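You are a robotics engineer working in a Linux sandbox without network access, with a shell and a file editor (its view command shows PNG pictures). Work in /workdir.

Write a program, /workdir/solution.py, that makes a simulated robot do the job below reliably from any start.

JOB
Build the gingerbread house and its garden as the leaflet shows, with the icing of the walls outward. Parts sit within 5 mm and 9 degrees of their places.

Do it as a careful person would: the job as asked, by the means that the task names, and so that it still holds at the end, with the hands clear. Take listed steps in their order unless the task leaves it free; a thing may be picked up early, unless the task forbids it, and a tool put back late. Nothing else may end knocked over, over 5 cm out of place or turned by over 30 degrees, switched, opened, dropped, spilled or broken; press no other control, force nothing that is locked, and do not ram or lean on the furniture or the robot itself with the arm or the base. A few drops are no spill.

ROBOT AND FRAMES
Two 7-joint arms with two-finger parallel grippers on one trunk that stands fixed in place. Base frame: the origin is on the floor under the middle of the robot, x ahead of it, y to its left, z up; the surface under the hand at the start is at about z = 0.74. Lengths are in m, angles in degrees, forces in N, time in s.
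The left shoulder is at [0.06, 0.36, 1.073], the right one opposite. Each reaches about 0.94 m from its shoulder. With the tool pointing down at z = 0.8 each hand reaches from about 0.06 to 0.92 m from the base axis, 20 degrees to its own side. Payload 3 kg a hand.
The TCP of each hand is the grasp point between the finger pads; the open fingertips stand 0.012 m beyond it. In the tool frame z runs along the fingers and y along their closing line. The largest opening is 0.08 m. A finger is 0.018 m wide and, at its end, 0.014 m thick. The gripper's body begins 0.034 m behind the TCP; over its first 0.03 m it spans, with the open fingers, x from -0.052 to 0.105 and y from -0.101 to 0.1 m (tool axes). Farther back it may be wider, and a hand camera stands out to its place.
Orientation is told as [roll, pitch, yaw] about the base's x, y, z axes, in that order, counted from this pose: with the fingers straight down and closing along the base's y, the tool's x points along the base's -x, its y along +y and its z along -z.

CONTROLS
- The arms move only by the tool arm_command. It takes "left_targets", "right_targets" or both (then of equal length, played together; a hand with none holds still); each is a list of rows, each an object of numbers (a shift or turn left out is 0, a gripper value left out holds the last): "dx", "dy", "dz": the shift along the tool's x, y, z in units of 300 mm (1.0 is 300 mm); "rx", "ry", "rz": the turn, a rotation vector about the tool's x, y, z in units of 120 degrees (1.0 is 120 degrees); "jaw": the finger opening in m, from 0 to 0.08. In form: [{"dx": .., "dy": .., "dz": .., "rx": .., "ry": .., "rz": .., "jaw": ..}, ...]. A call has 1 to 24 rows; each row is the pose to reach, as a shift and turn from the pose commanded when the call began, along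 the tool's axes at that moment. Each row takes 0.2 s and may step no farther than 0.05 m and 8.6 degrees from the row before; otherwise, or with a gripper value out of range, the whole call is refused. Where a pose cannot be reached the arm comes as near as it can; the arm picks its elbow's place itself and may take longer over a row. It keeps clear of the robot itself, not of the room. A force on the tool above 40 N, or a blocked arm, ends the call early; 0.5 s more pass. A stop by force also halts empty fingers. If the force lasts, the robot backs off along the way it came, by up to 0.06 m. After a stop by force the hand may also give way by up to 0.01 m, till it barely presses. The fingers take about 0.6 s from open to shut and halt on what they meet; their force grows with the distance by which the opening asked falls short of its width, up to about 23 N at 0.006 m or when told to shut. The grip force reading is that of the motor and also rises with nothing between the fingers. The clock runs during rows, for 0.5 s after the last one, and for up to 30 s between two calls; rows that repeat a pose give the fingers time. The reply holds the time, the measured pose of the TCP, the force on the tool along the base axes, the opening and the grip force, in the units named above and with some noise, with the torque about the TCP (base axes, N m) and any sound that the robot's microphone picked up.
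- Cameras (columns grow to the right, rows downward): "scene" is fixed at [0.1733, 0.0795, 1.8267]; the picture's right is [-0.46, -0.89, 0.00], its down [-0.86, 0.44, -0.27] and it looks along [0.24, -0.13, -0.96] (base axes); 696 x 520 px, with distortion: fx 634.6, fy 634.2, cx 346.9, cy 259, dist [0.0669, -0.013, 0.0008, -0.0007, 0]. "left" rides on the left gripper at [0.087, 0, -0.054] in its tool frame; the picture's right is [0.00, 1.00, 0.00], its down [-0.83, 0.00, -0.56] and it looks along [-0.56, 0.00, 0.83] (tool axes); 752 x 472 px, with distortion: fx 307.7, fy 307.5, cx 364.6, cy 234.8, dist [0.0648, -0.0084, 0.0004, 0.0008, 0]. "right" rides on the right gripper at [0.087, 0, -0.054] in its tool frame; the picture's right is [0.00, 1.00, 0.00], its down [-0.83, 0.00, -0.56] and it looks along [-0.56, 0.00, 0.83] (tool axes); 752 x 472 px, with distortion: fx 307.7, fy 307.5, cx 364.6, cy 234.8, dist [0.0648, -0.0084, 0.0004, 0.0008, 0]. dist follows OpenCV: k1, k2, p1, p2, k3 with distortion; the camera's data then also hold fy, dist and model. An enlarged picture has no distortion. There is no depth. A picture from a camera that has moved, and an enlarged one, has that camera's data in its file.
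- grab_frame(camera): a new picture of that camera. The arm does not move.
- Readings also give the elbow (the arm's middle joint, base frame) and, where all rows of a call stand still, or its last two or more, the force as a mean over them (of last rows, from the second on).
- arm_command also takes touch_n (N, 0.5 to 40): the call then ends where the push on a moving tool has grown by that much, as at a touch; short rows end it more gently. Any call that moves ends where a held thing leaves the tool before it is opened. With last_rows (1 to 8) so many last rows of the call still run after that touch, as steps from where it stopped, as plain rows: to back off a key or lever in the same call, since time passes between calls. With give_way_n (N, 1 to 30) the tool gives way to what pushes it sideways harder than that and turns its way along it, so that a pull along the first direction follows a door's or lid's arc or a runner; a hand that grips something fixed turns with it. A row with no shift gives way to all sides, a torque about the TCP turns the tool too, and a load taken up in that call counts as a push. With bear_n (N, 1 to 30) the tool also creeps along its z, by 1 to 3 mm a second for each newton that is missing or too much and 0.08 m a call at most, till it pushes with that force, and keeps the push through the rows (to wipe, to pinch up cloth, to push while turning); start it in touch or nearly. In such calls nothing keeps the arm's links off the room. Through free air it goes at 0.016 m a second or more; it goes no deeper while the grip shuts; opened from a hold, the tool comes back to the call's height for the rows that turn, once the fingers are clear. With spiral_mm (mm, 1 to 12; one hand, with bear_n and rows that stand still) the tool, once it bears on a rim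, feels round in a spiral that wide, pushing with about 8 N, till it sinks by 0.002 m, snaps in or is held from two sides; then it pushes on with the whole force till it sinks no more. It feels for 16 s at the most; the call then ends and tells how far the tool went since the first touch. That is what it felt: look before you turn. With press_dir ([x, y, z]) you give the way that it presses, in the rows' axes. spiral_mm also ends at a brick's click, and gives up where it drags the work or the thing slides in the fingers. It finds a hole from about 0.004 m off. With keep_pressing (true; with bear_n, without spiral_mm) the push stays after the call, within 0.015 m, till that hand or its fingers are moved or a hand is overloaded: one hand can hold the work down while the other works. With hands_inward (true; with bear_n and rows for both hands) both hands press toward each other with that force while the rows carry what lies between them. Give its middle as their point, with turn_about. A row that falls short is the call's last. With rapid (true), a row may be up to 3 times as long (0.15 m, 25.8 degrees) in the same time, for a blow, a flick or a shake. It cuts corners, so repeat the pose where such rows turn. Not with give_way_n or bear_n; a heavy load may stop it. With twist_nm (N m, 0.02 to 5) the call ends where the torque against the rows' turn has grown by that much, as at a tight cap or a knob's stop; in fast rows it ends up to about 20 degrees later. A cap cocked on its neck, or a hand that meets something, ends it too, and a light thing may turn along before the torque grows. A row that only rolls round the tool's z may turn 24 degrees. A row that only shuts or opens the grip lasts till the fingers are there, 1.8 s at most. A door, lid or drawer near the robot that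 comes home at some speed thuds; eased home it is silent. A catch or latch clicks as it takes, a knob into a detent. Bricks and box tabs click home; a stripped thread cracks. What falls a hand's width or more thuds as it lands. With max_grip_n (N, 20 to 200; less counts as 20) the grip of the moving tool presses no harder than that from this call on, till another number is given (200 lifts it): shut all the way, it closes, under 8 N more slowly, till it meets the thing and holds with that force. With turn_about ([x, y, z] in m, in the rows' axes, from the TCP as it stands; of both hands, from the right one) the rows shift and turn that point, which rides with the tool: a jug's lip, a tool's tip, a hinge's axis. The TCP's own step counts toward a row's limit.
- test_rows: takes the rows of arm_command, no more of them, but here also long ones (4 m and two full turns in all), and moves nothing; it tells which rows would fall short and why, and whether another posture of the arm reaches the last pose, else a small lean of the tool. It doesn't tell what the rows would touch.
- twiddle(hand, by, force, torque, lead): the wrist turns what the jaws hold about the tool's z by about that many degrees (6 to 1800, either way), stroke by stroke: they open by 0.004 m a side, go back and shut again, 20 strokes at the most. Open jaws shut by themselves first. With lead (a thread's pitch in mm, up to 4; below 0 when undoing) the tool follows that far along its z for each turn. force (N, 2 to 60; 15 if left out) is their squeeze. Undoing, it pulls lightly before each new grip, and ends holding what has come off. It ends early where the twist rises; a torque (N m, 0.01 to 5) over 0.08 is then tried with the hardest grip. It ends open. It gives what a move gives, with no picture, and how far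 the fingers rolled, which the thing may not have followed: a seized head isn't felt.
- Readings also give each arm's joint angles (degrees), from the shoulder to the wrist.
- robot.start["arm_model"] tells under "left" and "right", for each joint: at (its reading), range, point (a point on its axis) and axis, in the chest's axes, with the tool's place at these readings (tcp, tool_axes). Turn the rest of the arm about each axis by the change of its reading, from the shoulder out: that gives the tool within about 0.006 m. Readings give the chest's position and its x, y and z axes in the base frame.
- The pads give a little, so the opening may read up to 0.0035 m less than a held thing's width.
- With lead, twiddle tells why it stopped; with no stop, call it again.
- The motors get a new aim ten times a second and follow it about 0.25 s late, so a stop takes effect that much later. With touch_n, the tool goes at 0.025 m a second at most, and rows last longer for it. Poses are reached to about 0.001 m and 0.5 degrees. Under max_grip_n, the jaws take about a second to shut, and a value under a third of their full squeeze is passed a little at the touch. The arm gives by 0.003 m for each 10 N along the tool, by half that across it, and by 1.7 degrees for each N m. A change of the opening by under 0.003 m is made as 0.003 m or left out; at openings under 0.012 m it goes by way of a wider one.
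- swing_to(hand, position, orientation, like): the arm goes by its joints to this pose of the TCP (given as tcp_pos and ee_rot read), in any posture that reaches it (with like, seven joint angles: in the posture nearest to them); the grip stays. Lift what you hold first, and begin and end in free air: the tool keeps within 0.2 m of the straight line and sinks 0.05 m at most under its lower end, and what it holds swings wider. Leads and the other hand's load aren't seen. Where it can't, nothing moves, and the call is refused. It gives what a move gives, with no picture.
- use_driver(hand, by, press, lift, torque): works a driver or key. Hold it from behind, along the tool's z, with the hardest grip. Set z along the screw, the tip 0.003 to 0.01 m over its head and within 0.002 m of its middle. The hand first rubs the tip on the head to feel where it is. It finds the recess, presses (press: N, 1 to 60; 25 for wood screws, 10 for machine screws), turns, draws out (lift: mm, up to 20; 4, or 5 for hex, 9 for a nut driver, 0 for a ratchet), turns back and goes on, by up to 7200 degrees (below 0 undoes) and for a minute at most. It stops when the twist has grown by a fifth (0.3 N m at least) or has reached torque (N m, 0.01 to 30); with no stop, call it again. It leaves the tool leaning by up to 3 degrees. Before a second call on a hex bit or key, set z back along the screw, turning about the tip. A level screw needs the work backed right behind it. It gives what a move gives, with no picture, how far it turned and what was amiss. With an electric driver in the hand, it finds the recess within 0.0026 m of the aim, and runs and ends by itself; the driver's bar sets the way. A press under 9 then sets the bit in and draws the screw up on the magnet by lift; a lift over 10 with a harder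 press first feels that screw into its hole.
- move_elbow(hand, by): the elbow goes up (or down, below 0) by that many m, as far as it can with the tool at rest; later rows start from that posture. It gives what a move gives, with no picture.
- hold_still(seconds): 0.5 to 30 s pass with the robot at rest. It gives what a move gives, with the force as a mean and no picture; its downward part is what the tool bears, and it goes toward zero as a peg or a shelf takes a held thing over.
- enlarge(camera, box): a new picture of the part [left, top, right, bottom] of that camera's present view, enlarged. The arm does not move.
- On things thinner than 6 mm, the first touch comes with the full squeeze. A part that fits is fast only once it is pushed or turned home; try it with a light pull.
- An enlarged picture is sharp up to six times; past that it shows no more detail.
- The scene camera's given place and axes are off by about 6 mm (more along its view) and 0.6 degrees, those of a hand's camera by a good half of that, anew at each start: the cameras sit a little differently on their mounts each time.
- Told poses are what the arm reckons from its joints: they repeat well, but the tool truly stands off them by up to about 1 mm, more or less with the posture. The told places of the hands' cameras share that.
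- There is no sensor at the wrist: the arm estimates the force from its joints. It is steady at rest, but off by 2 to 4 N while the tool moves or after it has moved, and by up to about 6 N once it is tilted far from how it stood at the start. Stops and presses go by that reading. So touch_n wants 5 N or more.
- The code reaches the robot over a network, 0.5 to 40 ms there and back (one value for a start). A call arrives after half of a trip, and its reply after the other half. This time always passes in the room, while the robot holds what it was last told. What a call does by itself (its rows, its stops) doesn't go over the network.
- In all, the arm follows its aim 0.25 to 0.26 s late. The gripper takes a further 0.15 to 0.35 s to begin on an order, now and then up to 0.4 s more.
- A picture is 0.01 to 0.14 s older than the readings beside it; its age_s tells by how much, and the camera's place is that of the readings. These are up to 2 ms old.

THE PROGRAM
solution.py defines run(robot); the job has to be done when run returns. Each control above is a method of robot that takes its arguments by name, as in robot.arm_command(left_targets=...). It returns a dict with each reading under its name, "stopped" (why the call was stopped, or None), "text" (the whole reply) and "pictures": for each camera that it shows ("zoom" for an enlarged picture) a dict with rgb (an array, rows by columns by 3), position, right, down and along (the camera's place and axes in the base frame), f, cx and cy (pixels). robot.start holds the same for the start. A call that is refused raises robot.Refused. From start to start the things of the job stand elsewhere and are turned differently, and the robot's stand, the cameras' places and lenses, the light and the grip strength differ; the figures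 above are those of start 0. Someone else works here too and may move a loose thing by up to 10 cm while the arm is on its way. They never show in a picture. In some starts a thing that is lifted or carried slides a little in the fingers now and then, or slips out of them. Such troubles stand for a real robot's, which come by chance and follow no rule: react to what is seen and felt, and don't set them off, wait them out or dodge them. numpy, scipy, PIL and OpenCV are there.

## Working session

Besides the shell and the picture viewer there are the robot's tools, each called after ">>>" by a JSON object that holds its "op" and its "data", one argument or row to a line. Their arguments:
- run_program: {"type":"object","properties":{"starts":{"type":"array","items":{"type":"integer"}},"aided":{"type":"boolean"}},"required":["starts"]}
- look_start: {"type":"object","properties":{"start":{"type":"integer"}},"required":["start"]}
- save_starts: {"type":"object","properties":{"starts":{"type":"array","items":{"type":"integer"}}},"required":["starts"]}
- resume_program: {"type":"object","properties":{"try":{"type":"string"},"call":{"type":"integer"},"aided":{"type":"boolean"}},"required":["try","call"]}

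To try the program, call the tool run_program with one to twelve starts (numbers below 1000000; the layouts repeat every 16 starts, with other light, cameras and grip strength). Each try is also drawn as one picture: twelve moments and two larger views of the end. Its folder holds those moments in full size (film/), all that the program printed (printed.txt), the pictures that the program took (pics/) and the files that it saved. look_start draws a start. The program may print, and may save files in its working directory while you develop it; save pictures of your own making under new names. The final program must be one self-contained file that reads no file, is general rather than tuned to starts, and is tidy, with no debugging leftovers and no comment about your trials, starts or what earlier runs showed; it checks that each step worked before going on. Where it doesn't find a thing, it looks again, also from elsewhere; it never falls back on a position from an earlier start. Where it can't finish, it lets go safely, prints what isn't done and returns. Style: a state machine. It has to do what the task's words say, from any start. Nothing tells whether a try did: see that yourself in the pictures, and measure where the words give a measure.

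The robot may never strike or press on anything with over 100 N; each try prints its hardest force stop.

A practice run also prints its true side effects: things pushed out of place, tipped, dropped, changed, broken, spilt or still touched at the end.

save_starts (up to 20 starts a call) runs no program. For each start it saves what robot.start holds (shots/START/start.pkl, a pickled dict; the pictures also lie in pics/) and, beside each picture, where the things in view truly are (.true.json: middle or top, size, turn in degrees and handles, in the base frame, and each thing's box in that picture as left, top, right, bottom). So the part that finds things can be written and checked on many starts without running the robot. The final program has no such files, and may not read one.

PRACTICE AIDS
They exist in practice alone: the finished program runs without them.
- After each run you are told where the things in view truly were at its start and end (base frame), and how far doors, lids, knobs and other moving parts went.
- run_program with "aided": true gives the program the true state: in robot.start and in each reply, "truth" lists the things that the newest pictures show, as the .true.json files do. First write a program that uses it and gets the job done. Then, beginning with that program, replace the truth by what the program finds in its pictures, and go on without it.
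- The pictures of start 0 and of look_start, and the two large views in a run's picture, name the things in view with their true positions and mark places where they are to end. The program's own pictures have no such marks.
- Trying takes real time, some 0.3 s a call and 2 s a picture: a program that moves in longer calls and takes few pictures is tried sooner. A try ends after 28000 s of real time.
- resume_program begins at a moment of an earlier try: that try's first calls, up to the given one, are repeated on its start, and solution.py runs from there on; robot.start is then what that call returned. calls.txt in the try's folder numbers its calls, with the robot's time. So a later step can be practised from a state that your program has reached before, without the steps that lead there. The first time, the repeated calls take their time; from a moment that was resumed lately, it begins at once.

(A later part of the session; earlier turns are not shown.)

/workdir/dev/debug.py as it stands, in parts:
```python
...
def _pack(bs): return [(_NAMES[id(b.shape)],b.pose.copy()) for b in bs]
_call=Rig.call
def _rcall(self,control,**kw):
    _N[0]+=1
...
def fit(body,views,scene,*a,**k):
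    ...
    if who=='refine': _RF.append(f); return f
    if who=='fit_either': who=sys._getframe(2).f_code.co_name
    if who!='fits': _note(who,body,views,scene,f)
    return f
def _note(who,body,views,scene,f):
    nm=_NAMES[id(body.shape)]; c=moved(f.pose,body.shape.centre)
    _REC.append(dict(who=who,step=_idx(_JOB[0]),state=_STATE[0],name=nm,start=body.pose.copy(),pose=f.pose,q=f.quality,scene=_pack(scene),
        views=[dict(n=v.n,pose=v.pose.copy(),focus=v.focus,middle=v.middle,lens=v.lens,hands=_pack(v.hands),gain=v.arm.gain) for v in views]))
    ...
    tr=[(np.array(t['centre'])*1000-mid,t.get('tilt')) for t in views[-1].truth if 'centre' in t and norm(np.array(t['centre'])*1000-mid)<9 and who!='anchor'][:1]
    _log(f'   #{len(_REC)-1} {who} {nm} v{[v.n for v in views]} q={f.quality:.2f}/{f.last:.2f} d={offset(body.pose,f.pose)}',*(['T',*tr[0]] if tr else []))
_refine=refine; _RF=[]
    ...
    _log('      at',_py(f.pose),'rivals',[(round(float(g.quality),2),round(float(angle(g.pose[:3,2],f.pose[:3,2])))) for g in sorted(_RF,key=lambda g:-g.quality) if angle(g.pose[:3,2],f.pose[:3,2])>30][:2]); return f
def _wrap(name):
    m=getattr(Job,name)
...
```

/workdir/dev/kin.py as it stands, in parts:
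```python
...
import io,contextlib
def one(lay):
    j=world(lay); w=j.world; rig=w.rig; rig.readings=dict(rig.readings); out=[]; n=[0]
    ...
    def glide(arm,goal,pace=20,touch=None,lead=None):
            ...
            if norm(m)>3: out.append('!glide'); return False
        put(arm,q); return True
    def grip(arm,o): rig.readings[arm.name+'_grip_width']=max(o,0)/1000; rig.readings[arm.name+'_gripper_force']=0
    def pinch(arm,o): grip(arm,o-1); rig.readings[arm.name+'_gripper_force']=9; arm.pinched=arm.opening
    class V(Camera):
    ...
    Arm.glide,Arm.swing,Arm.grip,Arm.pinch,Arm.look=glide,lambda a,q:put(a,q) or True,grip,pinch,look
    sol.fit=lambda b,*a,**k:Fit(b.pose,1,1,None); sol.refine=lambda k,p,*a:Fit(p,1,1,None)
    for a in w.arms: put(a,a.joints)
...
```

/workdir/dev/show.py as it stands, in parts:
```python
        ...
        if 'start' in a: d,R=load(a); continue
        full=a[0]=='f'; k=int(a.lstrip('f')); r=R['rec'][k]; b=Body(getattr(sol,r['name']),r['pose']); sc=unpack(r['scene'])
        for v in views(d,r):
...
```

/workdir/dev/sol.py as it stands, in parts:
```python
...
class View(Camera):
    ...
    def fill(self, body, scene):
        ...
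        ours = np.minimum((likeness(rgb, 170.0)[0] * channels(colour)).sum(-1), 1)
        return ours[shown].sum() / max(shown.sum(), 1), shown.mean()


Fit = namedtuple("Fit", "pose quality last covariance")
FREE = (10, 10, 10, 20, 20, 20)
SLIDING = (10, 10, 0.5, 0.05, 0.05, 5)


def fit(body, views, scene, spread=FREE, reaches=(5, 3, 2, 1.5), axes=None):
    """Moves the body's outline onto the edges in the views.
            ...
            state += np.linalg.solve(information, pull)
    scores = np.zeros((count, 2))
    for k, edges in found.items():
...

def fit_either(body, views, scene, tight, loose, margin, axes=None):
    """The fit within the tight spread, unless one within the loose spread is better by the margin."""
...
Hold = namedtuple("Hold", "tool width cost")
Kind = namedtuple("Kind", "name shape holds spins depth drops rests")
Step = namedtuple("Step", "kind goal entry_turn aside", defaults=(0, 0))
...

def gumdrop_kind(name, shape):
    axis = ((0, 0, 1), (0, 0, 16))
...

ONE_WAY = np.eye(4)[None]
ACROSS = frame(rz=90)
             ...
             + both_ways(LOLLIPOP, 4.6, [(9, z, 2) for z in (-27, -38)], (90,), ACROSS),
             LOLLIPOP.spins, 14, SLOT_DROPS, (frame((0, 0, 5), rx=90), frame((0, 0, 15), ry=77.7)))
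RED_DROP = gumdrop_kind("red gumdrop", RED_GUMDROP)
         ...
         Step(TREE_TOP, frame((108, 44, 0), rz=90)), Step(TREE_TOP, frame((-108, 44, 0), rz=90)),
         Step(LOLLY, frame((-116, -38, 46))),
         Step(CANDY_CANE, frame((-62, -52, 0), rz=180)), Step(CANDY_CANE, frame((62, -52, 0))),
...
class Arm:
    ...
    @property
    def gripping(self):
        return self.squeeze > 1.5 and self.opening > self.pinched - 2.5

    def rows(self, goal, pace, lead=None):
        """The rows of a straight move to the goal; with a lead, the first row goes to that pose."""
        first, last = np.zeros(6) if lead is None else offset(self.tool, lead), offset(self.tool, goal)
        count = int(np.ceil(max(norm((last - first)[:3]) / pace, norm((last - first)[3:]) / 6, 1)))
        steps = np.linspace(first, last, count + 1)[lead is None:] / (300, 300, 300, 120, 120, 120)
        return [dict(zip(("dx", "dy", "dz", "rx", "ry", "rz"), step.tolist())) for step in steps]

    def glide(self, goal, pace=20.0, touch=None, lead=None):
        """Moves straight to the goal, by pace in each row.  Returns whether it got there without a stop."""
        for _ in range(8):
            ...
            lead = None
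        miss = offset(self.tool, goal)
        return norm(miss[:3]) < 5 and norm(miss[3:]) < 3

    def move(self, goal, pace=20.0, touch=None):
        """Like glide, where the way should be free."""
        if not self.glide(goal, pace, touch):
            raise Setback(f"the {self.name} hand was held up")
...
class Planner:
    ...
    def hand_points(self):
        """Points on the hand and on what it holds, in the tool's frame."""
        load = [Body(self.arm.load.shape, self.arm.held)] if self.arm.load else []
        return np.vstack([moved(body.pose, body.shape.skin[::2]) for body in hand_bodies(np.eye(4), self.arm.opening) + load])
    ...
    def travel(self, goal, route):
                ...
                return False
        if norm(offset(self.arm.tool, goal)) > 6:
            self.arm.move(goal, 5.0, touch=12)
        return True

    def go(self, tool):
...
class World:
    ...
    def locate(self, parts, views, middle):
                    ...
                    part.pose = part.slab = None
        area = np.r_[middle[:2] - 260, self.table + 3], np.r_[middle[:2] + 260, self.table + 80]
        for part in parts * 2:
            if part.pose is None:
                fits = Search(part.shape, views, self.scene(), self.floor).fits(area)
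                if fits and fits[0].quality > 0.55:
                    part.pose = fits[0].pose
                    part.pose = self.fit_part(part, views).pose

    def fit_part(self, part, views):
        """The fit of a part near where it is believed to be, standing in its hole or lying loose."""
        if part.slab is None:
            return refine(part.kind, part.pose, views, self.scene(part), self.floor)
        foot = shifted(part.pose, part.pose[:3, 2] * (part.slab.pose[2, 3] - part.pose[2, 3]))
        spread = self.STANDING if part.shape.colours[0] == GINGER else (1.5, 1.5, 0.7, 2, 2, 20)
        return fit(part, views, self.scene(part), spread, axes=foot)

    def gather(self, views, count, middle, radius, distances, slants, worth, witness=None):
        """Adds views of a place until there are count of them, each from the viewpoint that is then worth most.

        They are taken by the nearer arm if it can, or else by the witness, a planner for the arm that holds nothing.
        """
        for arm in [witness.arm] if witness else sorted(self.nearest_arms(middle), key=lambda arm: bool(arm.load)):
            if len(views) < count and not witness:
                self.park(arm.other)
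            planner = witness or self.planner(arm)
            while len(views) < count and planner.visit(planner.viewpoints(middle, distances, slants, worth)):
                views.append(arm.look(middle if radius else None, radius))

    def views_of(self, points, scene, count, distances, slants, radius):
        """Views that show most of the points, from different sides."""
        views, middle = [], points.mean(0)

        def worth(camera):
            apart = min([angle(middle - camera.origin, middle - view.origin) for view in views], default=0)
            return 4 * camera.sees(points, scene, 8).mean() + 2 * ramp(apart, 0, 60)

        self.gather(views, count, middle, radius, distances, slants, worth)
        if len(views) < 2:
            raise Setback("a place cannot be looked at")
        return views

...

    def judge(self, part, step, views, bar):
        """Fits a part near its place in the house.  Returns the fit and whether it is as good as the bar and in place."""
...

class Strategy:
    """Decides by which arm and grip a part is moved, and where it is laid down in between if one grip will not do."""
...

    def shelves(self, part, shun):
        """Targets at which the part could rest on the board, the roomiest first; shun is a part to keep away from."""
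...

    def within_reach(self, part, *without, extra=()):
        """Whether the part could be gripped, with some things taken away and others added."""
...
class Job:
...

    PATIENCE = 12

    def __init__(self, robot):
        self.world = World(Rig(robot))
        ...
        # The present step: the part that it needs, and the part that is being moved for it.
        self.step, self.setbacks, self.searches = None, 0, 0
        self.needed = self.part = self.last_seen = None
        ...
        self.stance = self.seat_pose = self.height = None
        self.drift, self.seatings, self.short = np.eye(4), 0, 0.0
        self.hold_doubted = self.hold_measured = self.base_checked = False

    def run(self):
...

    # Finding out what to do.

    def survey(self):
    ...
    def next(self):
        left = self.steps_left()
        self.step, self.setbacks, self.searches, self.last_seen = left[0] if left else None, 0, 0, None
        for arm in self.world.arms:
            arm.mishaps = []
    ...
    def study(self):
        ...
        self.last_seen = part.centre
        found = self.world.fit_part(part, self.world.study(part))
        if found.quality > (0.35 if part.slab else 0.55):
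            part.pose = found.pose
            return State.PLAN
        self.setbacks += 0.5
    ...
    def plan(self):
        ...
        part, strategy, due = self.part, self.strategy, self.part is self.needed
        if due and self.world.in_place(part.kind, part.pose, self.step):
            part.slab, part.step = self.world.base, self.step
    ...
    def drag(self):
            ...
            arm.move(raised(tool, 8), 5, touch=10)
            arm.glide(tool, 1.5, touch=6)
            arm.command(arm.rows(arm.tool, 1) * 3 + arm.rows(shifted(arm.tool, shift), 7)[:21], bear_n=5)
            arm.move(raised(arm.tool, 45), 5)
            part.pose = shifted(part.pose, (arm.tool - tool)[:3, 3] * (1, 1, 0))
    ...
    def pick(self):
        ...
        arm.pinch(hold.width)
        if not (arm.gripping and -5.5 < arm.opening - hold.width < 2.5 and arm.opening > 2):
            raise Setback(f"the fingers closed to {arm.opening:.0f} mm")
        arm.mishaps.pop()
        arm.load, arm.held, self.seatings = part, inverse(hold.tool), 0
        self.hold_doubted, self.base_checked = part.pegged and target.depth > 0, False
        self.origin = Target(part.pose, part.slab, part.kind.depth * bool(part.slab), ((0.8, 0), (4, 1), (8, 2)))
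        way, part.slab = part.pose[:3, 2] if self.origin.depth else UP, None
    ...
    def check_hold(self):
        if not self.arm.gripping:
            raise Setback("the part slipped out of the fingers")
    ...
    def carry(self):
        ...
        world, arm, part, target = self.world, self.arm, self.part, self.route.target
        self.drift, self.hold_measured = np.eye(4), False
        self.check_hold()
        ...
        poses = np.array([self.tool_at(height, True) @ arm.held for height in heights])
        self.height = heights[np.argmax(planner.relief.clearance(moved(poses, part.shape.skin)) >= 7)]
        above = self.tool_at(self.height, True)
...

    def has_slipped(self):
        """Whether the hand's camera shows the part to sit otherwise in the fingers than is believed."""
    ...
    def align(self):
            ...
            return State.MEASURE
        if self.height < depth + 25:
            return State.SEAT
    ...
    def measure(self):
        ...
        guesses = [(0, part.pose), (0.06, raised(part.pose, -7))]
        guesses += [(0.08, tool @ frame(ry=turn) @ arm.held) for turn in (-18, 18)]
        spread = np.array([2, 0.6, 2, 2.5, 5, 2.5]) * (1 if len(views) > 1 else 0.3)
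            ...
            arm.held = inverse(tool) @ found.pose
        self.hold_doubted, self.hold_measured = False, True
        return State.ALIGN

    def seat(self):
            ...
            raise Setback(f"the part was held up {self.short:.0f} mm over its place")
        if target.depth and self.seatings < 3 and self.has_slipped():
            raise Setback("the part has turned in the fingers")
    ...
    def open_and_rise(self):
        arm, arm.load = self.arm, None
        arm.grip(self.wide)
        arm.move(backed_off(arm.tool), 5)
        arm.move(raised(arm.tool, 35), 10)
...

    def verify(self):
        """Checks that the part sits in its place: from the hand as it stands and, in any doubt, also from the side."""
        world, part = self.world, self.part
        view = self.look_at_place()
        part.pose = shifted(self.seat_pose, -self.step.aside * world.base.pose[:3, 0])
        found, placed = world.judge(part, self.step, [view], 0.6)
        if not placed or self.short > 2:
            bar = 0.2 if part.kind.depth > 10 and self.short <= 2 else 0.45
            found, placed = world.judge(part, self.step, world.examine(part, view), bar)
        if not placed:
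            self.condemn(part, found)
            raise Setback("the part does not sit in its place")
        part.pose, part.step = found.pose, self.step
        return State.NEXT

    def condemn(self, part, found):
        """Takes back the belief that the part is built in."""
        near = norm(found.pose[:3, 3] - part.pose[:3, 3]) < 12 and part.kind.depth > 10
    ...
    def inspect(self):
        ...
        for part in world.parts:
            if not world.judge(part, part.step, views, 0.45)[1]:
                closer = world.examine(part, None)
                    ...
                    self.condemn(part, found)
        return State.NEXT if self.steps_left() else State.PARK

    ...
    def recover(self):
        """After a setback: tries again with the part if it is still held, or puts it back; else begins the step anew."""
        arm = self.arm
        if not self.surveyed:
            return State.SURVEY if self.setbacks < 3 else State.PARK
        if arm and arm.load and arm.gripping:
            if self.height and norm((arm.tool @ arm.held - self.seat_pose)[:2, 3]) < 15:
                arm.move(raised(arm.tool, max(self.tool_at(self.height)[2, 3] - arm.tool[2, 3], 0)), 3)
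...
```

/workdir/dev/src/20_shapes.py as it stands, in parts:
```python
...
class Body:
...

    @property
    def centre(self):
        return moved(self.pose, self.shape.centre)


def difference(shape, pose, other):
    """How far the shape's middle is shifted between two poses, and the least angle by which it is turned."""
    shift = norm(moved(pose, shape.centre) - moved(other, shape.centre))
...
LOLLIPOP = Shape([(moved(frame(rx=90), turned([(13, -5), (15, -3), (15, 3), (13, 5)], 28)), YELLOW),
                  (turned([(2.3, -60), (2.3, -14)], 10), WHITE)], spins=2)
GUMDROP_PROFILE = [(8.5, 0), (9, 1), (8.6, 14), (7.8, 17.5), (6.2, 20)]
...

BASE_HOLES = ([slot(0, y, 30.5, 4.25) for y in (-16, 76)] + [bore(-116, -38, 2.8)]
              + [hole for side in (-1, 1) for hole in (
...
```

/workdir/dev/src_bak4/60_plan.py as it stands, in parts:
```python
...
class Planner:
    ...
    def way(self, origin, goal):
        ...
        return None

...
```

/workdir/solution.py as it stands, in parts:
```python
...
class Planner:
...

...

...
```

```bash
cd /workdir/dev; python - <<'E'
from ed import *
sub('30','Fit = namedtuple("Fit", "pose quality last covariance")','Fit = namedtuple("Fit", "pose quality last support covariance")')
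between('30','    scores = np.zeros((count, 2))','def fit_either','''    scores = np.zeros((count, 3))
    for k, edges in found.items():
        support = ramp(np.abs(misses(k, edges)[1]) / (0.3 + 0.7 * edges.pixel), 2, 1).sum()
        fill, shown = views[k].fill(as_seen(k), scene)
        scores[k] = *np.multiply((min(support / edges.expected, 1), support), ramp(fill, 0.1, 0.75)), shown
    quality = scores[:, 0] @ scores[:, 2] / max(scores[:, 2].sum(), 0.25)
    return Fit(axes @ twist(state[:6]) @ start, quality, scores[-1, 0], scores[:, 1].sum(), inverse(information)[:6, :6])


''')
E
python build.py; cat > t15.py <<'E'
"""replay of the slip test with squashed shapes, and with made-up slips"""
from show import *
import re
from multiprocessing import Pool
def one(run):
    d,R=load(run); out=[]; ratio={}; cur=None; clean=False
    for l in open(d+'/log.txt'):
        if m:=re.search(r'opening ([\d.]+) squeeze (\d+) width ([\d.]+)',l): cur=min(1,(float(m[1])+.3+.02*float(m[2]))/float(m[3])); clean=True
        if l.startswith('   held') and not re.search('CANE|LOLL',last): clean=False
        if m:=re.match(r'   #(\d+) has_slipped',l):
            if clean: ratio[int(m[1])]=cur
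        last=l if '#' in l else locals().get('last','')
    for k in sorted(ratio)[::2]:
        r=R['rec'][k]; v=views(d,r)[0]; sc=unpack(r['scene']); sh=getattr(sol,r['name'])
        tool=min((b.pose for b in v.hands if b.shape is PALM),key=lambda p:norm(p[:3,3]-r['start'][:3,3]))
        ax=r['start'][:3,:3].T@tool[:3,1]; S=sh.squashed(ax,ratio[k]); res={}
        for turn in (0,12,-12,28,-28):
            b=Body(S,tool@frame(ry=turn)@inverse(tool)@r['start'])
            n=fit(b,[v],sc,(0.5,0.4,0.5,0.4,0.6,0.4),(2.5,1.5),tool); f=fit(b,[v],sc,(4,0.3,4,.4,10,.4),(8,5,3,2,1.5),tool)
            res[turn]=(n.quality,f.quality,n.support,f.support,*difference(sh,f.pose,b.pose),v.fill(b,sc)[0])
        out.append(dict(run=run,k=k,name=r['name'],state=r['state'],step=r['step'],ratio=ratio[k],res=res,start=r['start'],ax=ax))
    return out
if __name__=='__main__':
    with Pool(2) as P: res=sum(P.map(one,[g.split('/')[-1] for g in sorted(glob.glob('/workdir/runs/024_*'))]),[])
    pickle.dump(res,open('/tmp/slips.pkl','wb'))
E
cat > t16.py <<'E'
import pickle,numpy as np
R=pickle.load(open('/tmp/slips.pkl','rb'))
rules={'q+.15':lambda a:(a[1]>a[0]+.15)&((a[4]>2.5)|(a[5]>5)),
 'sup1.25':lambda a:(a[3]>1.25*a[2]+3)&((a[4]>2.5)|(a[5]>5)),
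 'both':lambda a:(a[1]>a[0]+.15)&(a[3]>1.25*a[2]+3)&((a[4]>2.5)|(a[5]>5)),
 'both1.5':lambda a:(a[1]>a[0]+.25)&(a[3]>1.5*a[2]+4)&((a[4]>4)|(a[5]>8)),
 'low':lambda a:a[0]<.45,'fill':lambda a:a[6]<.7}
print(list(rules))
for n in sorted({r['name'] for r in R}):
    L=[r for r in R if r['name']==n]; A={t:np.array([r['res'][t] for r in L]).T for t in L[0]['res']}
    print(f'{n[:9]:9} {len(L):3} sup {np.median(A[0][2]):4.0f}',' | '.join(f"{100*f(A[0]).mean():3.0f} {50*(f(A[12]).mean()+f(A[-12]).mean()):3.0f} {50*(f(A[28]).mean()+f(A[-28]).mean()):3.0f}" for f in rules.values()))
E
time OMP_NUM_THREADS=1 python t15.py; python t16.py
```

```text
['q+.15', 'sup1.25', 'both', 'both1.5', 'low', 'fill']
CANE      123 sup   31  13  37  56 |   3  25  52 |   1  18  45 |   0   3  25 |   2  15  65 |  16  25  28
FENCE      29 sup   83   0  40  76 |   0  24  52 |   0  22  52 |   0   0  22 |   0   0   7 |   0   0   2
GABLE      29 sup   89   7  47  97 |  14  50  74 |   3  41  72 |   0  16  40 |   0   2   5 |   0   0   0
GREEN_GUM  27 sup    9  22  31  61 |  15  20  52 |  15  20  52 |   0   7  31 |  33  56  89 |  33  56  78
LOLLIPOP  104 sup   17  10  22  34 |   8  11  26 |   7  11  25 |   1   5  20 |  24  32  46 |  45  38  41
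LOWER_TRE  32 sup   84   3  11  39 |   0   5  25 |   0   3  22 |   0   0   6 |   0   0   0 |   0   0   0
RED_GUMDR  30 sup   10   7  25  67 |   0  13  53 |   0  13  53 |   0   7  35 |  17  37  80 |  13  30  65
ROOF       17 sup   99   0 100  97 |   0 100 100 |   0 100  97 |   0  97  94 |   0  94 100 |  18  47  59
STICK       8 sup   31  12  44  44 |   0  38  62 |   0  31  44 |   0   0  31 |  62  75 100 |   0   0  25
UPPER_TRE  48 sup   61   0  35  72 |   0   8  64 |   0   7  54 |   0   1  31 |   0   5  16 |   0   0   0
WALL       39 sup   66   3  40  72 |   3  79  71 |   3  38  65 |   0  23  35 |   3   4  22 |   5   5   4
real	1m5.327s
user	2m0.581s
sys	0m0.795s
```

```bash
cd /workdir/dev; python - <<'E'
s=open('t15.py').read()
s=s.replace("for turn in (0,12,-12,28,-28):","for turn in (0,14,-14,27,-27):").replace("f=fit(b,[v],sc,(4,0.3,4,.4,10,.4),(8,5,3,2,1.5),tool)","f=max((fit(Body(S,tool@frame(ry=t)@inverse(tool)@b.pose),[v],sc,(1,0.3,1,.4,4,.4),(5,3,1.5),tool) for t in (-32,-17,17,32)),key=lambda f:f.quality*f.support)").replace("sorted(ratio)[::2]","sorted(ratio)[::4]")
open('t15.py','w').write(s)
s=open('t16.py').read().replace('A[12]','A[14]').replace('A[-12]','A[-14]').replace('A[28]','A[27]').replace('A[-28]','A[-27]')
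s=s[:s.index('rules=')]+'''rules={'q+.05':lambda a:(a[1]>a[0]+.05)&(a[5]>6),'q+.1':lambda a:(a[1]>a[0]+.1)&(a[5]>6),'q+.2':lambda a:(a[1]>a[0]+.2)&(a[5]>6),
 'sup':lambda a:(a[3]>1.1*a[2]+2)&(a[5]>6),
 'both':lambda a:(a[1]>a[0]+.08)&(a[3]>1.05*a[2]+2)&(a[5]>6),
 'both2':lambda a:(a[1]>a[0]+.2)&(a[3]>1.2*a[2]+4)&(a[5]>10)}
'''+s[s.index('print(list'):]
open('t16.py','w').write(s)
E
time OMP_NUM_THREADS=1 python t15.py; python t16.py
```

```text
['q+.05', 'q+.1', 'q+.2', 'sup', 'both', 'both2']
CANE       63 sup   31  21  87  92 |   8  80  88 |   0  56  81 |   5  83  96 |   2  75  87 |   0  23  74
FENCE      15 sup   82   7  73  90 |   0  53  80 |   0  30  70 |  33  73  80 |   0  60  80 |   0  23  67
GABLE      16 sup   88   0  72 100 |   0  59 100 |   0  47  94 |   0  88  97 |   0  62 100 |   0  47  78
GREEN_GUM  13 sup    8  31  69  73 |  15  58  65 |   0  42  58 |  23  54  58 |  15  46  62 |   0  15  46
LOLLIPOP   52 sup   16  52  71  74 |  35  37  51 |  12  24  32 |  27  42  43 |  35  44  47 |   0  18  31
LOWER_TRE  17 sup   89  12  56  82 |   0  21  59 |   0   0  21 |   6  38  88 |   6  35  68 |   0   0  21
RED_GUMDR  15 sup    9  40  60  80 |  27  47  77 |  20  37  67 |   7  40  60 |   7  33  60 |   0  17  47
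ROOF        9 sup   96   0 100 100 |   0 100 100 |   0 100 100 |   0 100 100 |   0 100 100 |   0 100 100
STICK       2 sup   41   0  75 100 |   0  75 100 |   0   0 100 |   0  75 100 |   0  75 100 |   0   0 100
UPPER_TRE  24 sup   60   4  92 100 |   0  62  96 |   0  35  77 |   0  65  92 |   0  67  94 |   0  31  67
WALL       20 sup   65   0  85  95 |   0  62  95 |   0  40  72 |   0  98 100 |   0  72  95 |   0  40  72
real	0m52.049s
user	1m36.085s
sys	0m0.410s
```

```bash
cd /workdir/dev; python - <<'E'
from ed import *
# ---- shapes
sub('20','''    @property
    def centre(self):
        return moved(self.pose, self.shape.centre)
''','''    @property
    def centre(self):
        return moved(self.pose, self.shape.centre)
''')
sub('20','''BASE_HOLES = (''','''WALL_FACE = box(np.arange(-34, 35, 1.5), (-4.1,), np.arange(6, 55, 1.5))

BASE_HOLES = (''')
sub('20','(turned([(2.3, -60), (2.3, -14)], 10), WHITE)], spins=2)','(turned([(2.3, -60), (2.3, -14)], 10), WHITE)], spins=2)')
# ---- vision
sub('30','''        return ours[shown].sum() / max(shown.sum(), 1), shown.mean()
''','''        return ours[shown].sum() / max(shown.sum(), 1), shown.mean()

    def icing(self, wall, scene):
        """Evidence that the -y face of a wall is the iced one; below zero where it is seen to be plain."""
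        points = moved(wall.pose, WALL_FACE)
        squarely = ramp(angle(self.origin - wall.centre, -wall.pose[:3, 1]), 78, 60)
        blue = self.sample(self.rgb, points[None])[0][0, self.sees(points, scene), 2]
        return squarely * (blue.size and ((blue > 1.8 * np.median(blue) + 6).sum() - 0.025 * blue.size))
''')
# ---- parts
sub('40','Kind = namedtuple("Kind", "name shape holds spins depth drops rests")','Kind = namedtuple("Kind", "name shape holds spins depth drops rests slants", defaults=((),))')
between('40','def gumdrop_kind','ONE_WAY =','''def resting(shape, tilt):
    """The pose in which the shape, tilted about its y, touches the ground."""
    return frame((0, 0, -moved(frame(ry=tilt), shape.corners)[:, 2].min()), ry=tilt)


def gumdrop_kind(name, shape):
    """A gumdrop that is let go at one of its slants falls on its foot, or else on its side."""
    axis = ((0, 0, 1), (0, 0, 16))
    grips = (holds(shape, 17.5, [(x, z, x / 8) for x in (0, 4) for z in (15, 18, 21)], (0,), contact=axis)
             + holds(shape, 17.5, [(x, z, x / 20) for x in (0, 4, 7) for z in (15, 18, 21)], (20, 30, 36, 42, 48), contact=axis)
             + holds(shape, 17.5, [(7.5, z, 0.3) for z in (9, 12, 15)], (42, 48, 55, 62, 70, 90, 135), contact=axis)
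             + holds(shape, 17.5, [(0, 2, 0.5), (4, 2, 1)], (135, 155, 180), contact=axis)
             + holds(shape, 20, [(x, 6, 1) for x in (0, 4)], plane=frame((0, 0, 10), rx=90)))
    return Kind(name, shape, grips, shape.spins, 6, ((0.8, 0), (2, 0.3), (3.5, 1.5)),
                [resting(shape, tilt) for tilt in (0, 91.8, 180)], [resting(shape, tilt) for tilt in (24, 91.8, 130)])


''')
sub('40','LOLLIPOP.spins, 14, SLOT_DROPS, (frame','LOLLIPOP.spins, 15.5, ((0, 0), (4, 1), (8, 2)), (frame')
sub('40','Step(LOLLY, frame((-116, -38, 46)))','Step(LOLLY, frame((-116, -38, 44.5)))')
sub('40','''    @property
    def pegged(self):''','''    @property
    def mouth(self):
        """The part's axes, at the height of the top of the slab that it stands in."""
        return shifted(self.pose, self.pose[:3, 2] * (self.slab.pose[2, 3] - self.pose[2, 3]))

    @property
    def pegged(self):''')
# ---- arm
sub('50','''    @property
    def gripping(self):
        return self.squeeze > 1.5 and self.opening > self.pinched - 2.5
''','''    def gripping(self):
        """Whether something is still between the fingers.  A grip that has gone slack is tightened first."""
        if self.squeeze < 2.5 and self.opening > self.pinched - 2.5:
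            self.grip(self.opening - 5)
        return self.squeeze > 1.5 and self.opening > self.pinched - 2.5

    def stands_at(self, goal):
        miss = offset(self.tool, goal)
        return norm(miss[:3]) < 5 and norm(miss[3:]) < 3
''')
sub('50','''Returns whether it got there without a stop."""''','''Returns whether nothing stopped it."""''')
sub('50','''        miss = offset(self.tool, goal)
        return norm(miss[:3]) < 5 and norm(miss[3:]) < 3

    def move(''','''        return True

    def move(''')
sub('50','if not self.glide(goal, pace, touch):','if not (self.glide(goal, pace, touch) and self.stands_at(goal)):')
# ---- plan
sub('60','load = [Body(self.arm.load.shape, self.arm.held)]','load = [Body(self.arm.load.kind.shape, self.arm.held)]')
sub('60','''        if norm(offset(self.arm.tool, goal)) > 6:
            self.arm.move(goal, 5.0, touch=12)
        return True
''','''        if norm(offset(self.arm.tool, goal)) <= 6:
            return True
        if not self.arm.glide(goal, 5.0, touch=12):
            raise Setback(f"the {self.arm.name} hand met something on its way")
        return self.arm.stands_at(goal)
''')
# ---- world
between('65','        area = np.r_[middle[:2] - 260','    def gather(','''        area = np.r_[middle[:2] - 260, self.table + 3], np.r_[middle[:2] + 260, self.table + 80]
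        for part in parts * 2:
            if part.pose is None:
                self.find(part, views, area)
        for part in parts:
            if part.pose is not None:
                self.face(part, views)

    def find(self, part, views, area):
        """Looks for a lost part in the empty holes that are meant for it, and then all over the area."""
        for slab, kit in ((self.rack, RACK_PARTS), (self.board, BOARD_PARTS), (self.base, [step[:2] for step in STEPS])):
            for pose in [slab.pose @ home for kind, home in kit if kind is part.kind and kind.depth > 10]:
                if all(norm(other.pose[:3, 3] - pose[:3, 3]) > 10 for other in self.parts
                       if other.kind is part.kind and other.pose is not None):
                    found = self.fit_part(Part(part.kind, slab, pose), views)
                    if found.quality > 0.55:
                        part.pose, part.slab = found.pose, slab
                        return
        fits = Search(part.shape, views, self.scene(), self.floor).fits(area)
        if fits and fits[0].quality > 0.55:
            part.pose = fits[0].pose
            part.pose = self.fit_part(part, views).pose
            part.slab = self.holder(part)

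    def holder(self, part):
        """The slab in which the part stands, or None."""
        if part.kind.depth > 10 and part.pose[2, 2] > 0.97:
            for slab in self.slabs:
                foot = moved(inverse(slab.pose), part.foot)
                if foot[2] < -7 and (np.abs(foot[:2]) < slab.shape.corners[:, :2].max(0) - 8).all():
                    return slab
        return None

    def face(self, part, views):
        """Believes a wall to be turned round if the views show its icing on the other side."""
        if part.shape in (GABLE, WALL):
            front, back = (sum(view.icing(Body(part.shape, part.pose @ spin), self.scene(part)) for view in views)
                           for spin in part.shape.spins)
            if back > front + 20:
                part.pose = part.pose @ HALF_TURN

    def fit_part(self, part, views):
        """The fit of a part near where it is believed to be, standing in its hole or lying loose."""
        if part.slab is None:
            return refine(part.kind, part.pose, views, self.scene(part), self.floor)
        spread = self.STANDING if part.shape.colours[0] == GINGER else (1.5, 1.5, 0.7, 3, 3, 20)
        return fit(part, views, self.scene(part), spread, axes=part.mouth)

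''')
between('65','    def judge(','class Strategy','''    def judge(self, part, views):
        """The fit of a part that should be built in."""
        if part.pegged:
            return fit_either(part, views, self.scene(part), (0.5, 0.5, 1, 1.5, 1.5, 3), (0.7, 0.7, 4, 6, 6, 10), 0.05, part.mouth)
        return fit_either(part, views, self.scene(part), (0.7, 0.7, 1, 0.8, 0.8, 1.2), (3, 3, 4, 5, 5, 6), 0.08)

    def in_place(self, pose, step, strict):
        """Whether a part at the pose has done the step; strictly, with a margin for the errors of the eye."""
        place = self.base.pose @ step.goal
        shift, turn = difference(step.kind.shape, pose, place)
        return ((shift < 3.8 and turn < 6 if strict else shift < 5 and turn < 9)
                and (len(step.kind.spins) > 1 or pose[:3, 1] @ place[:3, 1] > 0))


''')
between('65','    def shelves(','    def within_reach','''    def shelves(self, part, rest, shun):
        """Targets at which the part could be set on the board, the roomiest first; shun is a part to keep away from."""
        board, others = self.world.board, [other for other in self.world.waiting() if other is not part]
        spots = moved(board.pose, box(range(-90, 91, 15), range(-120, 121, 15), (0,)))
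        room = np.full(len(spots), 100.0)
        for other in others:
            tall = other is shun or other.marks[:, 2].max() > board.pose[2, 3] + 35
            room = np.minimum(room, norm(spots[:, None, :2] - other.marks[:, :2]).min(1) - 40 * tall)
        room -= norm(spots - board.centre) / 5
        relief, rest = self.world.relief(part), shifted(rest, -moved(rest, part.shape.centre) * (1, 1, 0))
        for _ in range(4):
            spot = spots[np.argmax(room)]
            room[norm(spots - spot) < 55] = -np.inf
            for yaw in range(0, 360, 360 if len(part.kind.spins) > 2 and rest[2, 2] > 0.99 else 45):
                pose = frame(spot, rz=heading(board.pose[:3, 0]) + yaw) @ rest
                points = moved(pose, part.shape.skin)
                if ((np.abs(moved(inverse(board.pose), points)[:, :2]) < (112, 147)).all()
                        and relief.clearance(points + 9 * UP) >= 8):
                    yield Target(pose)

    def detour(self, part, target, shun, bound):
        """The plan for setting the part down so that it is easy to bring to the target from there; or None.

        It is set on the board or, if it is pegged and due, stood in its own hole at another turn.
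        Where no stage leads on at once, it may still be worth bringing the part out into the open.
        """
        planners, best = self.planners(part, self.world.relief(part)), None
        pickings = planners[0].pickings(part)
        dead_end = 30 if shun or (part.detours < 2 and not part.slab) else np.inf
        for rank, rest in enumerate([part.kind.rests[0], *part.kind.slants] if pickings else ()):
            stages = list(self.shelves(part, rest, shun))
            if part.pegged and not shun and not part.slab:
                stages += [Target(target.pose @ frame(rz=yaw), target.slab, target.depth, target.drops)
                           for yaw in range(45, 360 // len(part.kind.spins), 45)]
            for stage in stages:
                plan = self.cheapest(planners, part.kind, pickings, stage, bound)
                if not plan or (best and bound < 30 and best.cost < plan.cost + 0.5 and not stage.slab
                                and norm(best.target.pose[:3, 3] - stage.pose[:3, 3]) > 50):
                    continue
                onward = planners[0].pickings(Part(part.kind, stage.slab, stage.pose))
                onward = self.cheapest(planners, part.kind, onward, target, bound - plan.cost)
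                total = plan.cost + (onward.cost if onward else dead_end + 4 * rank)
                if total < bound:
                    bound, best = total, plan
            if best and bound < 30:
                break
        return best

''')
# ---- job
sub('70','''        self.drift, self.seatings, self.short = np.eye(4), 0, 0.0
        self.hold_doubted = self.hold_measured = self.base_checked = False
''','''        self.drift, self.seatings, self.measures, self.short = np.eye(4), 0, 0, 0.0
        self.hold_doubted = self.witnessed = self.base_checked = False
''')
sub('70','''        found = self.world.fit_part(part, self.world.study(part))
        if found.quality > (0.35 if part.slab else 0.55):
            part.pose = found.pose
''','''        views = self.world.study(part)
        found = self.world.fit_part(part, views)
        if found.quality > (0.35 if part.slab else 0.55):
            part.pose = found.pose
            self.world.face(part, views)
''')
sub('70','if due and self.world.in_place(part.kind, part.pose, self.step):','if due and self.world.in_place(part.pose, self.step, self.strict):')
sub('70','''    # Finding out what to do.
''','''    @property
    def strict(self):
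        """Whether a part that is only just within its bounds is still worth seating anew."""
        return self.redone < 2 and self.setbacks < 5

    # Finding out what to do.
''')
sub('70','self.step, self.setbacks, self.searches = None, 0, 0','self.step, self.setbacks, self.searches, self.redone = None, 0, 0, 0')
sub('70','''        self.step, self.setbacks, self.searches, self.last_seen = left[0] if left else None, 0, 0, None
''','''        self.step, self.last_seen = left[0] if left else None, None
        self.setbacks = self.searches = self.redone = 0
''')
sub('70','''            arm.glide(tool, 1.5, touch=6)
            arm.command(arm.rows(arm.tool, 1) * 3 + arm.rows(shifted(arm.tool, shift), 7)[:21], bear_n=5)
''','''            arm.glide(raised(tool, -3), 1, touch=6)
            pressed = raised(arm.tool, -1.5)
            arm.glide(shifted(pressed, shift), 5, 15, pressed)
''')
sub('70','if not (arm.gripping and -5.5','if not (arm.gripping() and -5.5')
sub('70','''        arm.mishaps.pop()
        arm.load, arm.held, self.seatings = part, inverse(hold.tool), 0
''','''        arm.mishaps.pop()
        part.shape = part.shape.squashed(hold.tool[:3, 1], min((arm.opening + 0.3 + arm.squeeze / 50) / hold.width, 1))
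        arm.load, arm.held, self.seatings = part, inverse(hold.tool), 0
''')
sub('70','if not self.arm.gripping:','if not self.arm.gripping():')
sub('70','self.drift, self.hold_measured = np.eye(4), False','self.drift, self.measures, self.witnessed = np.eye(4), 0, False')
sub('70','moved(poses, part.shape.skin)','moved(poses, part.kind.shape.skin)')
between('70','    def has_slipped','        if self.height < depth + 25','''    def looks_at_place(self):
        """The same, after the view of the other hand if that still stands by as a witness."""
        views = [self.look_at_place()]
        if self.witnessed:
            place = moved(self.seat_pose, self.part.shape.centre)
            views.insert(0, self.arm.other.look(place, self.part.shape.radius + 55))
            self.world.anchor(views[0], place)
        return views

    def has_turned(self, views, margin):
        """Whether the views show the part to have turned in the fingers, as clearly as the margin asks."""
        self.check_hold()
        part, tool, scene = self.part, self.drift @ self.arm.tool, self.world.scene(self.part)
        believed = fit(part, views, scene, (0.5, 0.4, 0.5, 0.4, 0.6, 0.4), (2.5, 1.5), tool)
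        rival = max((fit(Body(part.shape, tool @ frame(ry=turn) @ self.arm.held), views, scene, (1, 0.3, 1, 0.4, 4, 0.4),
                         (5, 3, 1.5), tool) for turn in self.SLIP_TURNS), key=lambda found: found.quality * found.support)
        return (rival.quality > believed.quality + margin and rival.support > (1 + margin) * believed.support + 20 * margin
                and difference(part.kind.shape, rival.pose, part.pose)[1] > 8)

    def align(self):
        """Checks the part against its place, and lowers it to just over the mouth."""
        depth = self.route.target.depth
        self.check_hold()
        if (self.has_turned([self.look_at_place()], 0.2 if self.measures else 0.08) or self.hold_doubted) and self.measures < 2:
            return State.MEASURE
''')
sub('70','''    PATIENCE = 12
''','''    PATIENCE = 12
    SLIP_TURNS = (-32, -17, 17, 32)
''')
sub('70','for turn in (-18, 18)]','for turn in self.SLIP_TURNS]')
sub('70','''        self.hold_doubted, self.hold_measured = False, True
''','''        self.hold_doubted, self.witnessed, self.measures = False, len(views) > 1, self.measures + 1
''')
sub('70','if target.depth and self.seatings < 3 and self.has_slipped():','if target.depth and self.seatings < 4 and self.has_turned(self.looks_at_place(), 0.2):')
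sub('70','''        arm, arm.load = self.arm, None
        arm.grip(self.wide)
''','''        arm = self.arm
        if arm.load:
            arm.load.shape, arm.load = arm.load.kind.shape, None
        arm.grip(self.wide)
''')
between('70','    def verify(','    def condemn','''    def verify(self):
        """Checks that the part sits in its place: from the hands as they stand and, in any doubt, from the side."""
        world, part = self.world, self.part
        views = self.looks_at_place()
        part.pose = shifted(self.seat_pose, -self.step.aside * world.base.pose[:3, 0])
        found, bar = world.judge(part, views), 0.6
        if found.quality < bar or self.short > 2 or not world.in_place(found.pose, self.step, True):
            found = world.judge(part, world.examine(part, views[-1]))
            bar = 0.2 if part.kind.depth > 10 and self.short <= 2 else 0.45
        if found.quality < bar or not world.in_place(found.pose, self.step, self.strict):
            self.redone += 1
            self.condemn(part, found)
            raise Setback("the part does not sit in its place")
        part.pose, part.step = found.pose, self.step
        return State.NEXT

''')
between('70','            if not world.judge(part, part.step, views, 0.45)[1]','        return State.NEXT if self.steps_left()','''            found = world.judge(part, views)
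            if found.quality < 0.45 or not world.in_place(found.pose, part.step, False):
                closer = world.examine(part, None)
                found = world.judge(part, closer)
                missing = any(fill < 0.4 and shown > 0.3 for fill, shown in (view.fill(part, world.scene(part))
                                                                             for view in closer))
                if missing or (found.quality > 0.5 and not world.in_place(found.pose, part.step, False)):
                    print(f"{part.kind.name}: no longer in its place")
                    self.condemn(part, found)
''')
sub('70','if arm and arm.load and arm.gripping:','if arm and arm.load and arm.gripping():')
E
python - <<'E'
s=open('/workdir/dev/debug.py').read()
s=s.replace("_call=Rig.call\n","""_sq=Shape.squashed; _KEEP=[]
def _squashed(self,axis,ratio):
    n=_sq(self,axis,ratio); _NAMES[id(n)]=_NAMES[id(self)]; _KEEP.append(n); n.sq=(axis.copy(),ratio); return n
Shape.squashed=_squashed
_call=Rig.call
""").replace("name=nm,start=","name=nm,sq=getattr(body.shape,'sq',None),start=")
s=s.replace("    if who=='fit_either': who=sys._getframe(2).f_code.co_name\n","    if who=='fit_either': who=sys._getframe(2).f_code.co_name\n    if who=='<genexpr>': who='rival'\n")
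s=s.replace("q={f.quality:.2f}/{f.last:.2f} d=","q={f.quality:.2f}/{f.last:.2f} s{f.support:.0f} d=")
s=s.replace("    if who!='fits': _note","    if who!='fits' and not (who=='rival' and f.quality<.5): _note")
s=s.replace("def _wrap(name):","""_face=World.face
def _wface(self,part,views):
    p=part.pose; _face(self,part,views)
    if part.pose is not p: _log('   NOTE FLIPPED',part.kind.name)
World.face=_wface
def _wrap(name):""")
open('/workdir/dev/debug.py','w').write(s)
s=open('/workdir/dev/show.py').read()
s=s.replace("b=Body(getattr(sol,r['name']),r['pose']); sc=","sh=getattr(sol,r['name']); b=Body(sh.squashed(*r['sq']) if r.get('sq') else sh,r['pose']); sc=")
open('/workdir/dev/show.py','w').write(s)
s=open('/workdir/dev/kin.py').read()
s=s.replace("Fit(b.pose,1,1,None)","Fit(b.pose,1,1,1,None)").replace("sol.refine=lambda k,p,*a:Fit(p,1,1,None)","sol.refine=lambda k,p,*a:Fit(settle(k,p),1,1,1,None); World.face=lambda *a:None")
s=s.replace("def one(lay):","""def settle(k,p):
    if 'gum' not in k.name: return p
    t=angle(p[:3,2],UP); c=moved(p,k.shape.centre); z=moved(p,k.shape.corners)[:,2].min()
    if abs(t-24)<1: return frame((*c[:2],z))
    if abs(t-130)<1: return frame((*p[:2,3],z),rz=heading(p[:3,2]))@k.rests[1]
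    return p
def one(lay):""")
open('/workdir/dev/kin.py','w').write(s)
E
python build.py; cat > t19.py <<'E'
from show import *
for run in sorted(glob.glob('/workdir/runs/02[124]_*')):
    d,R=load(run.split('/')[-1]); out=[]
    for r in [r for r in R['rec'] if r['who']=='fit_part' and r['name'] in('GABLE','WALL') and r['step']==-1][:4]:
        V=views(d,r); sc=unpack(r['scene']); sh=getattr(sol,r['name'])
        out.append('/'.join(f"{sum(v.icing(Body(sh,r['pose']@s),sc) for v in V):.0f}" for s in sh.spins))
    print(d[-2:],*out,end=' | ')
E
python t19.py
```

```text
32 63/-2 577/0 0/-17 0/-24 | 33 79/-0 651/0 0/-16 0/-21 | 34 110/-1 522/0 0/-20 0/-24 | 35 68/-2 539/0 0/-10 0/-25 | 36 217/0 431/0 0/-18 0/-22 | 37 100/0 615/0 0/-10 0/-17 | 38 94/-0 525/0 0/-19 0/-24 | 39 60/-6 296/0 0/-38 0/-43 | 40 72/-2 514/0 0/-18 0/-26 | 41 69/-14 298/0 0/-31 0/-32 | 42 65/-1 469/0 0/-19 0/-24 | 43 58/0 476/0 0/-14 0/-20 | 44 64/0 709/0 0/-18 0/-22 | 45 105/0 568/0 0/-13 0/-18 | 46 56/-12 302/0 0/-31 0/-31 | 47 74/-2 512/0 0/-20 0/-27 | 48 83/-1 584/0 0/-19 0/-24 | 49 105/-3 492/0 0/-17 0/-25 | 50 48/-1 408/0 0/-20 0/-25 | 51 62/-2 570/0 0/-19 0/-24 | 52 100/-2 455/0 0/-20 0/-23 | 54 39/-12 245/0 0/-27 0/-28 | 56 26/-2 433/0 0/-16 0/-26 | 59 43/-1 545/0 0/-19 0/-24 | 
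```

```bash
cd /workdir/dev; python - <<'E'
from ed import *
sub('65','if back > front + 20:','if back > front + 15:')
E
python build.py; time OMP_NUM_THREADS=1 python kin.py 1 2 7 11 14 15 | cut -c1-700
```

```text
2 0:l0.5 1:l0.9 2:l0.8 3:l0.9 4:r1.2 5:r1.2 6:r4.5 7:r0.9 8:l1.3 9:l2.5 10:l2.1 11:r4.0>(lolli) r6.7 12:r2.1 13:r1.8 14:r6.5 15:r3.9>(green) r6.6 16:r6.2>(green) (PLAN 27s) r3.1 17:r6.3 18:l2.8 19:l4.8 | moves 370 cpu 123
1 0:l0.7 1:l0.8 2:l1.1 3:l1.4 4:r1.3 5:r1.7 6:r5.1>(lolli) r5.5 7:l1.5 8:l2.3 9:l2.4 10:l2.3 11:r6.7 12:r3.2 13:r3.8 14:r5.7>(red g) r6.3 15:r6.4 16:r5.1 17:r6.2>(red g) (PLAN 27s) r4.2 18:l3.2 19:r7.7 | moves 371 cpu 130
11 0:l1.1 1:l0.4 2:l0.6 3:l0.9 4:r1.3 5:r1.2 6:r4.6 7:l1.3 8:l0.9 9:l2.0 10:l2.1 11:r4.3>(lolli) r6.1 12:r1.7 13:r2.4 14:r6.5 15:r7.2 16:r10.1>(green) r2.9 17:r3.4 18:l2.7 19:r4.2 | moves 351 cpu 102
7 0:l0.6 1:l1.1 2:l0.9 3:l1.3 4:r1.2 5:r1.4 6:r5.0>(lolli) r5.3 7:l1.5 8:l2.3 9:l2.4 10:l2.2 11:r6.7 12:r2.7 13:r3.3 14:r3.1>(red g) r6.7 15:r8.3>(green) r6.9 16:r10.3>(green) r3.4 17:r10.5>(red g) r9.8>(red g) r4.0 18:l2.9 [CARRY:no free way for the left arm] [CARRY:no free way for the left arm] [CARRY:no free way for the left arm] 19:r3.6 | moves 417 cpu 168
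14 0:l0.6 1:l1.1 2:l0.9 3:l1.2 4:r1.1 5:r1.5 6:r5.8 7:l1.4 8:l2.1 9:l2.4 10:l2.2 11:r10.3>(lolli) r6.8 12:r2.7 13:r6.1 14:r6.4 15:r6.6 16:l3.3 17:r7.6>(red g) (PLAN 23s) r4.5 18:l2.8 19:r3.4 | moves 360 cpu 115
15 0:l0.6 1:l0.8 2:l0.8 3:l1.0 4:r1.4 5:r1.3 6:r4.6 7:l1.2 8:l1.7 9:l2.2 10:l2.2 11:r8.2>(lolli) r6.6 12:r3.2 13:r2.0 14:r6.8 15:r6.6 16:r4.8 17:r8.7>(red g) (PLAN 42s) r3.6 18:l2.9 19:l5.6 | moves 354 cpu 122
real	7m1.281s
user	12m34.248s
sys	0m7.484s
```

```bash
cd /workdir/dev; ls -t /tmp/stuck7* | head -3; python t12.py $(ls -t /tmp/stuck7* | head -3 | tail -1) | cut -c1-200
```

```text
/tmp/stuck7_47.pkl
/tmp/stuck7_46.pkl
/tmp/stuck7_45.pkl
left [322.66 127.5  804.11   0.51  30.65 -94.54] [ 28.3   13.85  19.57 148.1  -37.28  47.69 -14.03] fence
right [ 350. -540. 1120.    0.    0.  -20.] [-20.51 -40.07  -9.52 147.73  -6.43  72.06  -5.82] None
slack [[0. 0. 0. 0.]] [-164.  -99. -164.    6. -164.  -33. -209.] [164.  99. 164. 174. 164. 179. 119.]
0 [ 28.3   13.85  19.57 148.1  -37.28  47.69 -14.03] 10.342428149344641 [[0. 0. 0. 0.]]
35 [ 27.46   7.26  21.61 149.4  -31.85  51.05 -19.05] 24.0 [[0. 0. 0. 0.]]
70 [ 27.22   0.92  22.91 149.95 -26.76  54.95 -23.97] 24.0 [[0. 0. 0. 0.]]
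110 [ 27.49  -5.73  23.51 149.66 -21.95  60.04 -29.06] 24.0 [[0. 0. 0. 0.]]
160 [ 28.12 -12.78  23.38 147.96 -17.76  67.07 -34.35] 24.0 [[0. 0. 0. 0.]]
220 [ 28.74 -19.17  22.64 144.18 -15.    75.83 -39.28] 24.0 [[0. 0. 0. 0.]]
290 [ 28.96 -23.84  21.68 137.7  -13.81  85.89 -43.76] 24.0 [[0. 0. 0. 0.]]
stance [ 381.4  -216.55  781.65   -0.01   30.01  -89.36]
slack [[0. 0. 0. 0.]] [-164.  -99. -164.    6. -164.  -33. -209.] [164.  99. 164. 174. 164. 179. 119.]
0 [ 59.71  60.29   7.49  65.35 -18.51  83.23 -17.44] -12.500013789864283 [[0. 0. 0. 0.]]
35 [ 59.54  56.63   7.77  66.67 -18.24  85.53 -17.87] 8.0 [[0. 0. 0. 0.]]
70 [ 59.44  53.43   8.01  67.13 -17.95  88.22 -18.42] 18.608513390636404 [[ 0.   -0.52  0.    0.  ]]
110 [ 59.43  50.33   8.22  66.63 -17.64  91.72 -19.17] 24.0 [[ 0.   -1.38  0.    0.  ]]
160 [ 59.59  47.37   8.38  64.41 -17.33  96.76 -20.27] 24.0 [[ 0.  -2.8  0.   0. ]]
220 [ 60.1   45.45   8.37  58.95 -17.21 103.91 -21.88] 24.0 [[ 0.   -5.42  0.    0.  ]]
290 [ 61.52  47.04   7.84  45.97 -17.77 114.91 -24.61] 24.0 [[  0.   -11.72   0.     0.  ]]
```

```bash
cd /workdir/dev; python - <<'E'
from ed import *
sub('60','''        tight = self.slack(origin[None], True)
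''','''        least = np.minimum(1.2 * self.slack(origin[None], True), (0, -20, -20, 0))
''')
sub('60','''            if (self.relief.clearance(moved(self.chain.forward(path)[0], points), 24) >= 15).all():
                slack = self.slack(path, True)
                if (slack >= 1.2 * np.minimum(tight, np.maximum(slack[0], -20) * (0, 1, 1, 0))).all():
                    return rise, start, end
''','''            if ((self.relief.clearance(moved(self.chain.forward(path)[0], points), 24) >= 15).all()
                    and (self.slack(path, True) >= least).all()):
                return rise, start, end
''')
E
python build.py; python build.py dev; python -m pyflakes ../solution.py 2>/dev/null | head
```

```text
(no output)
```

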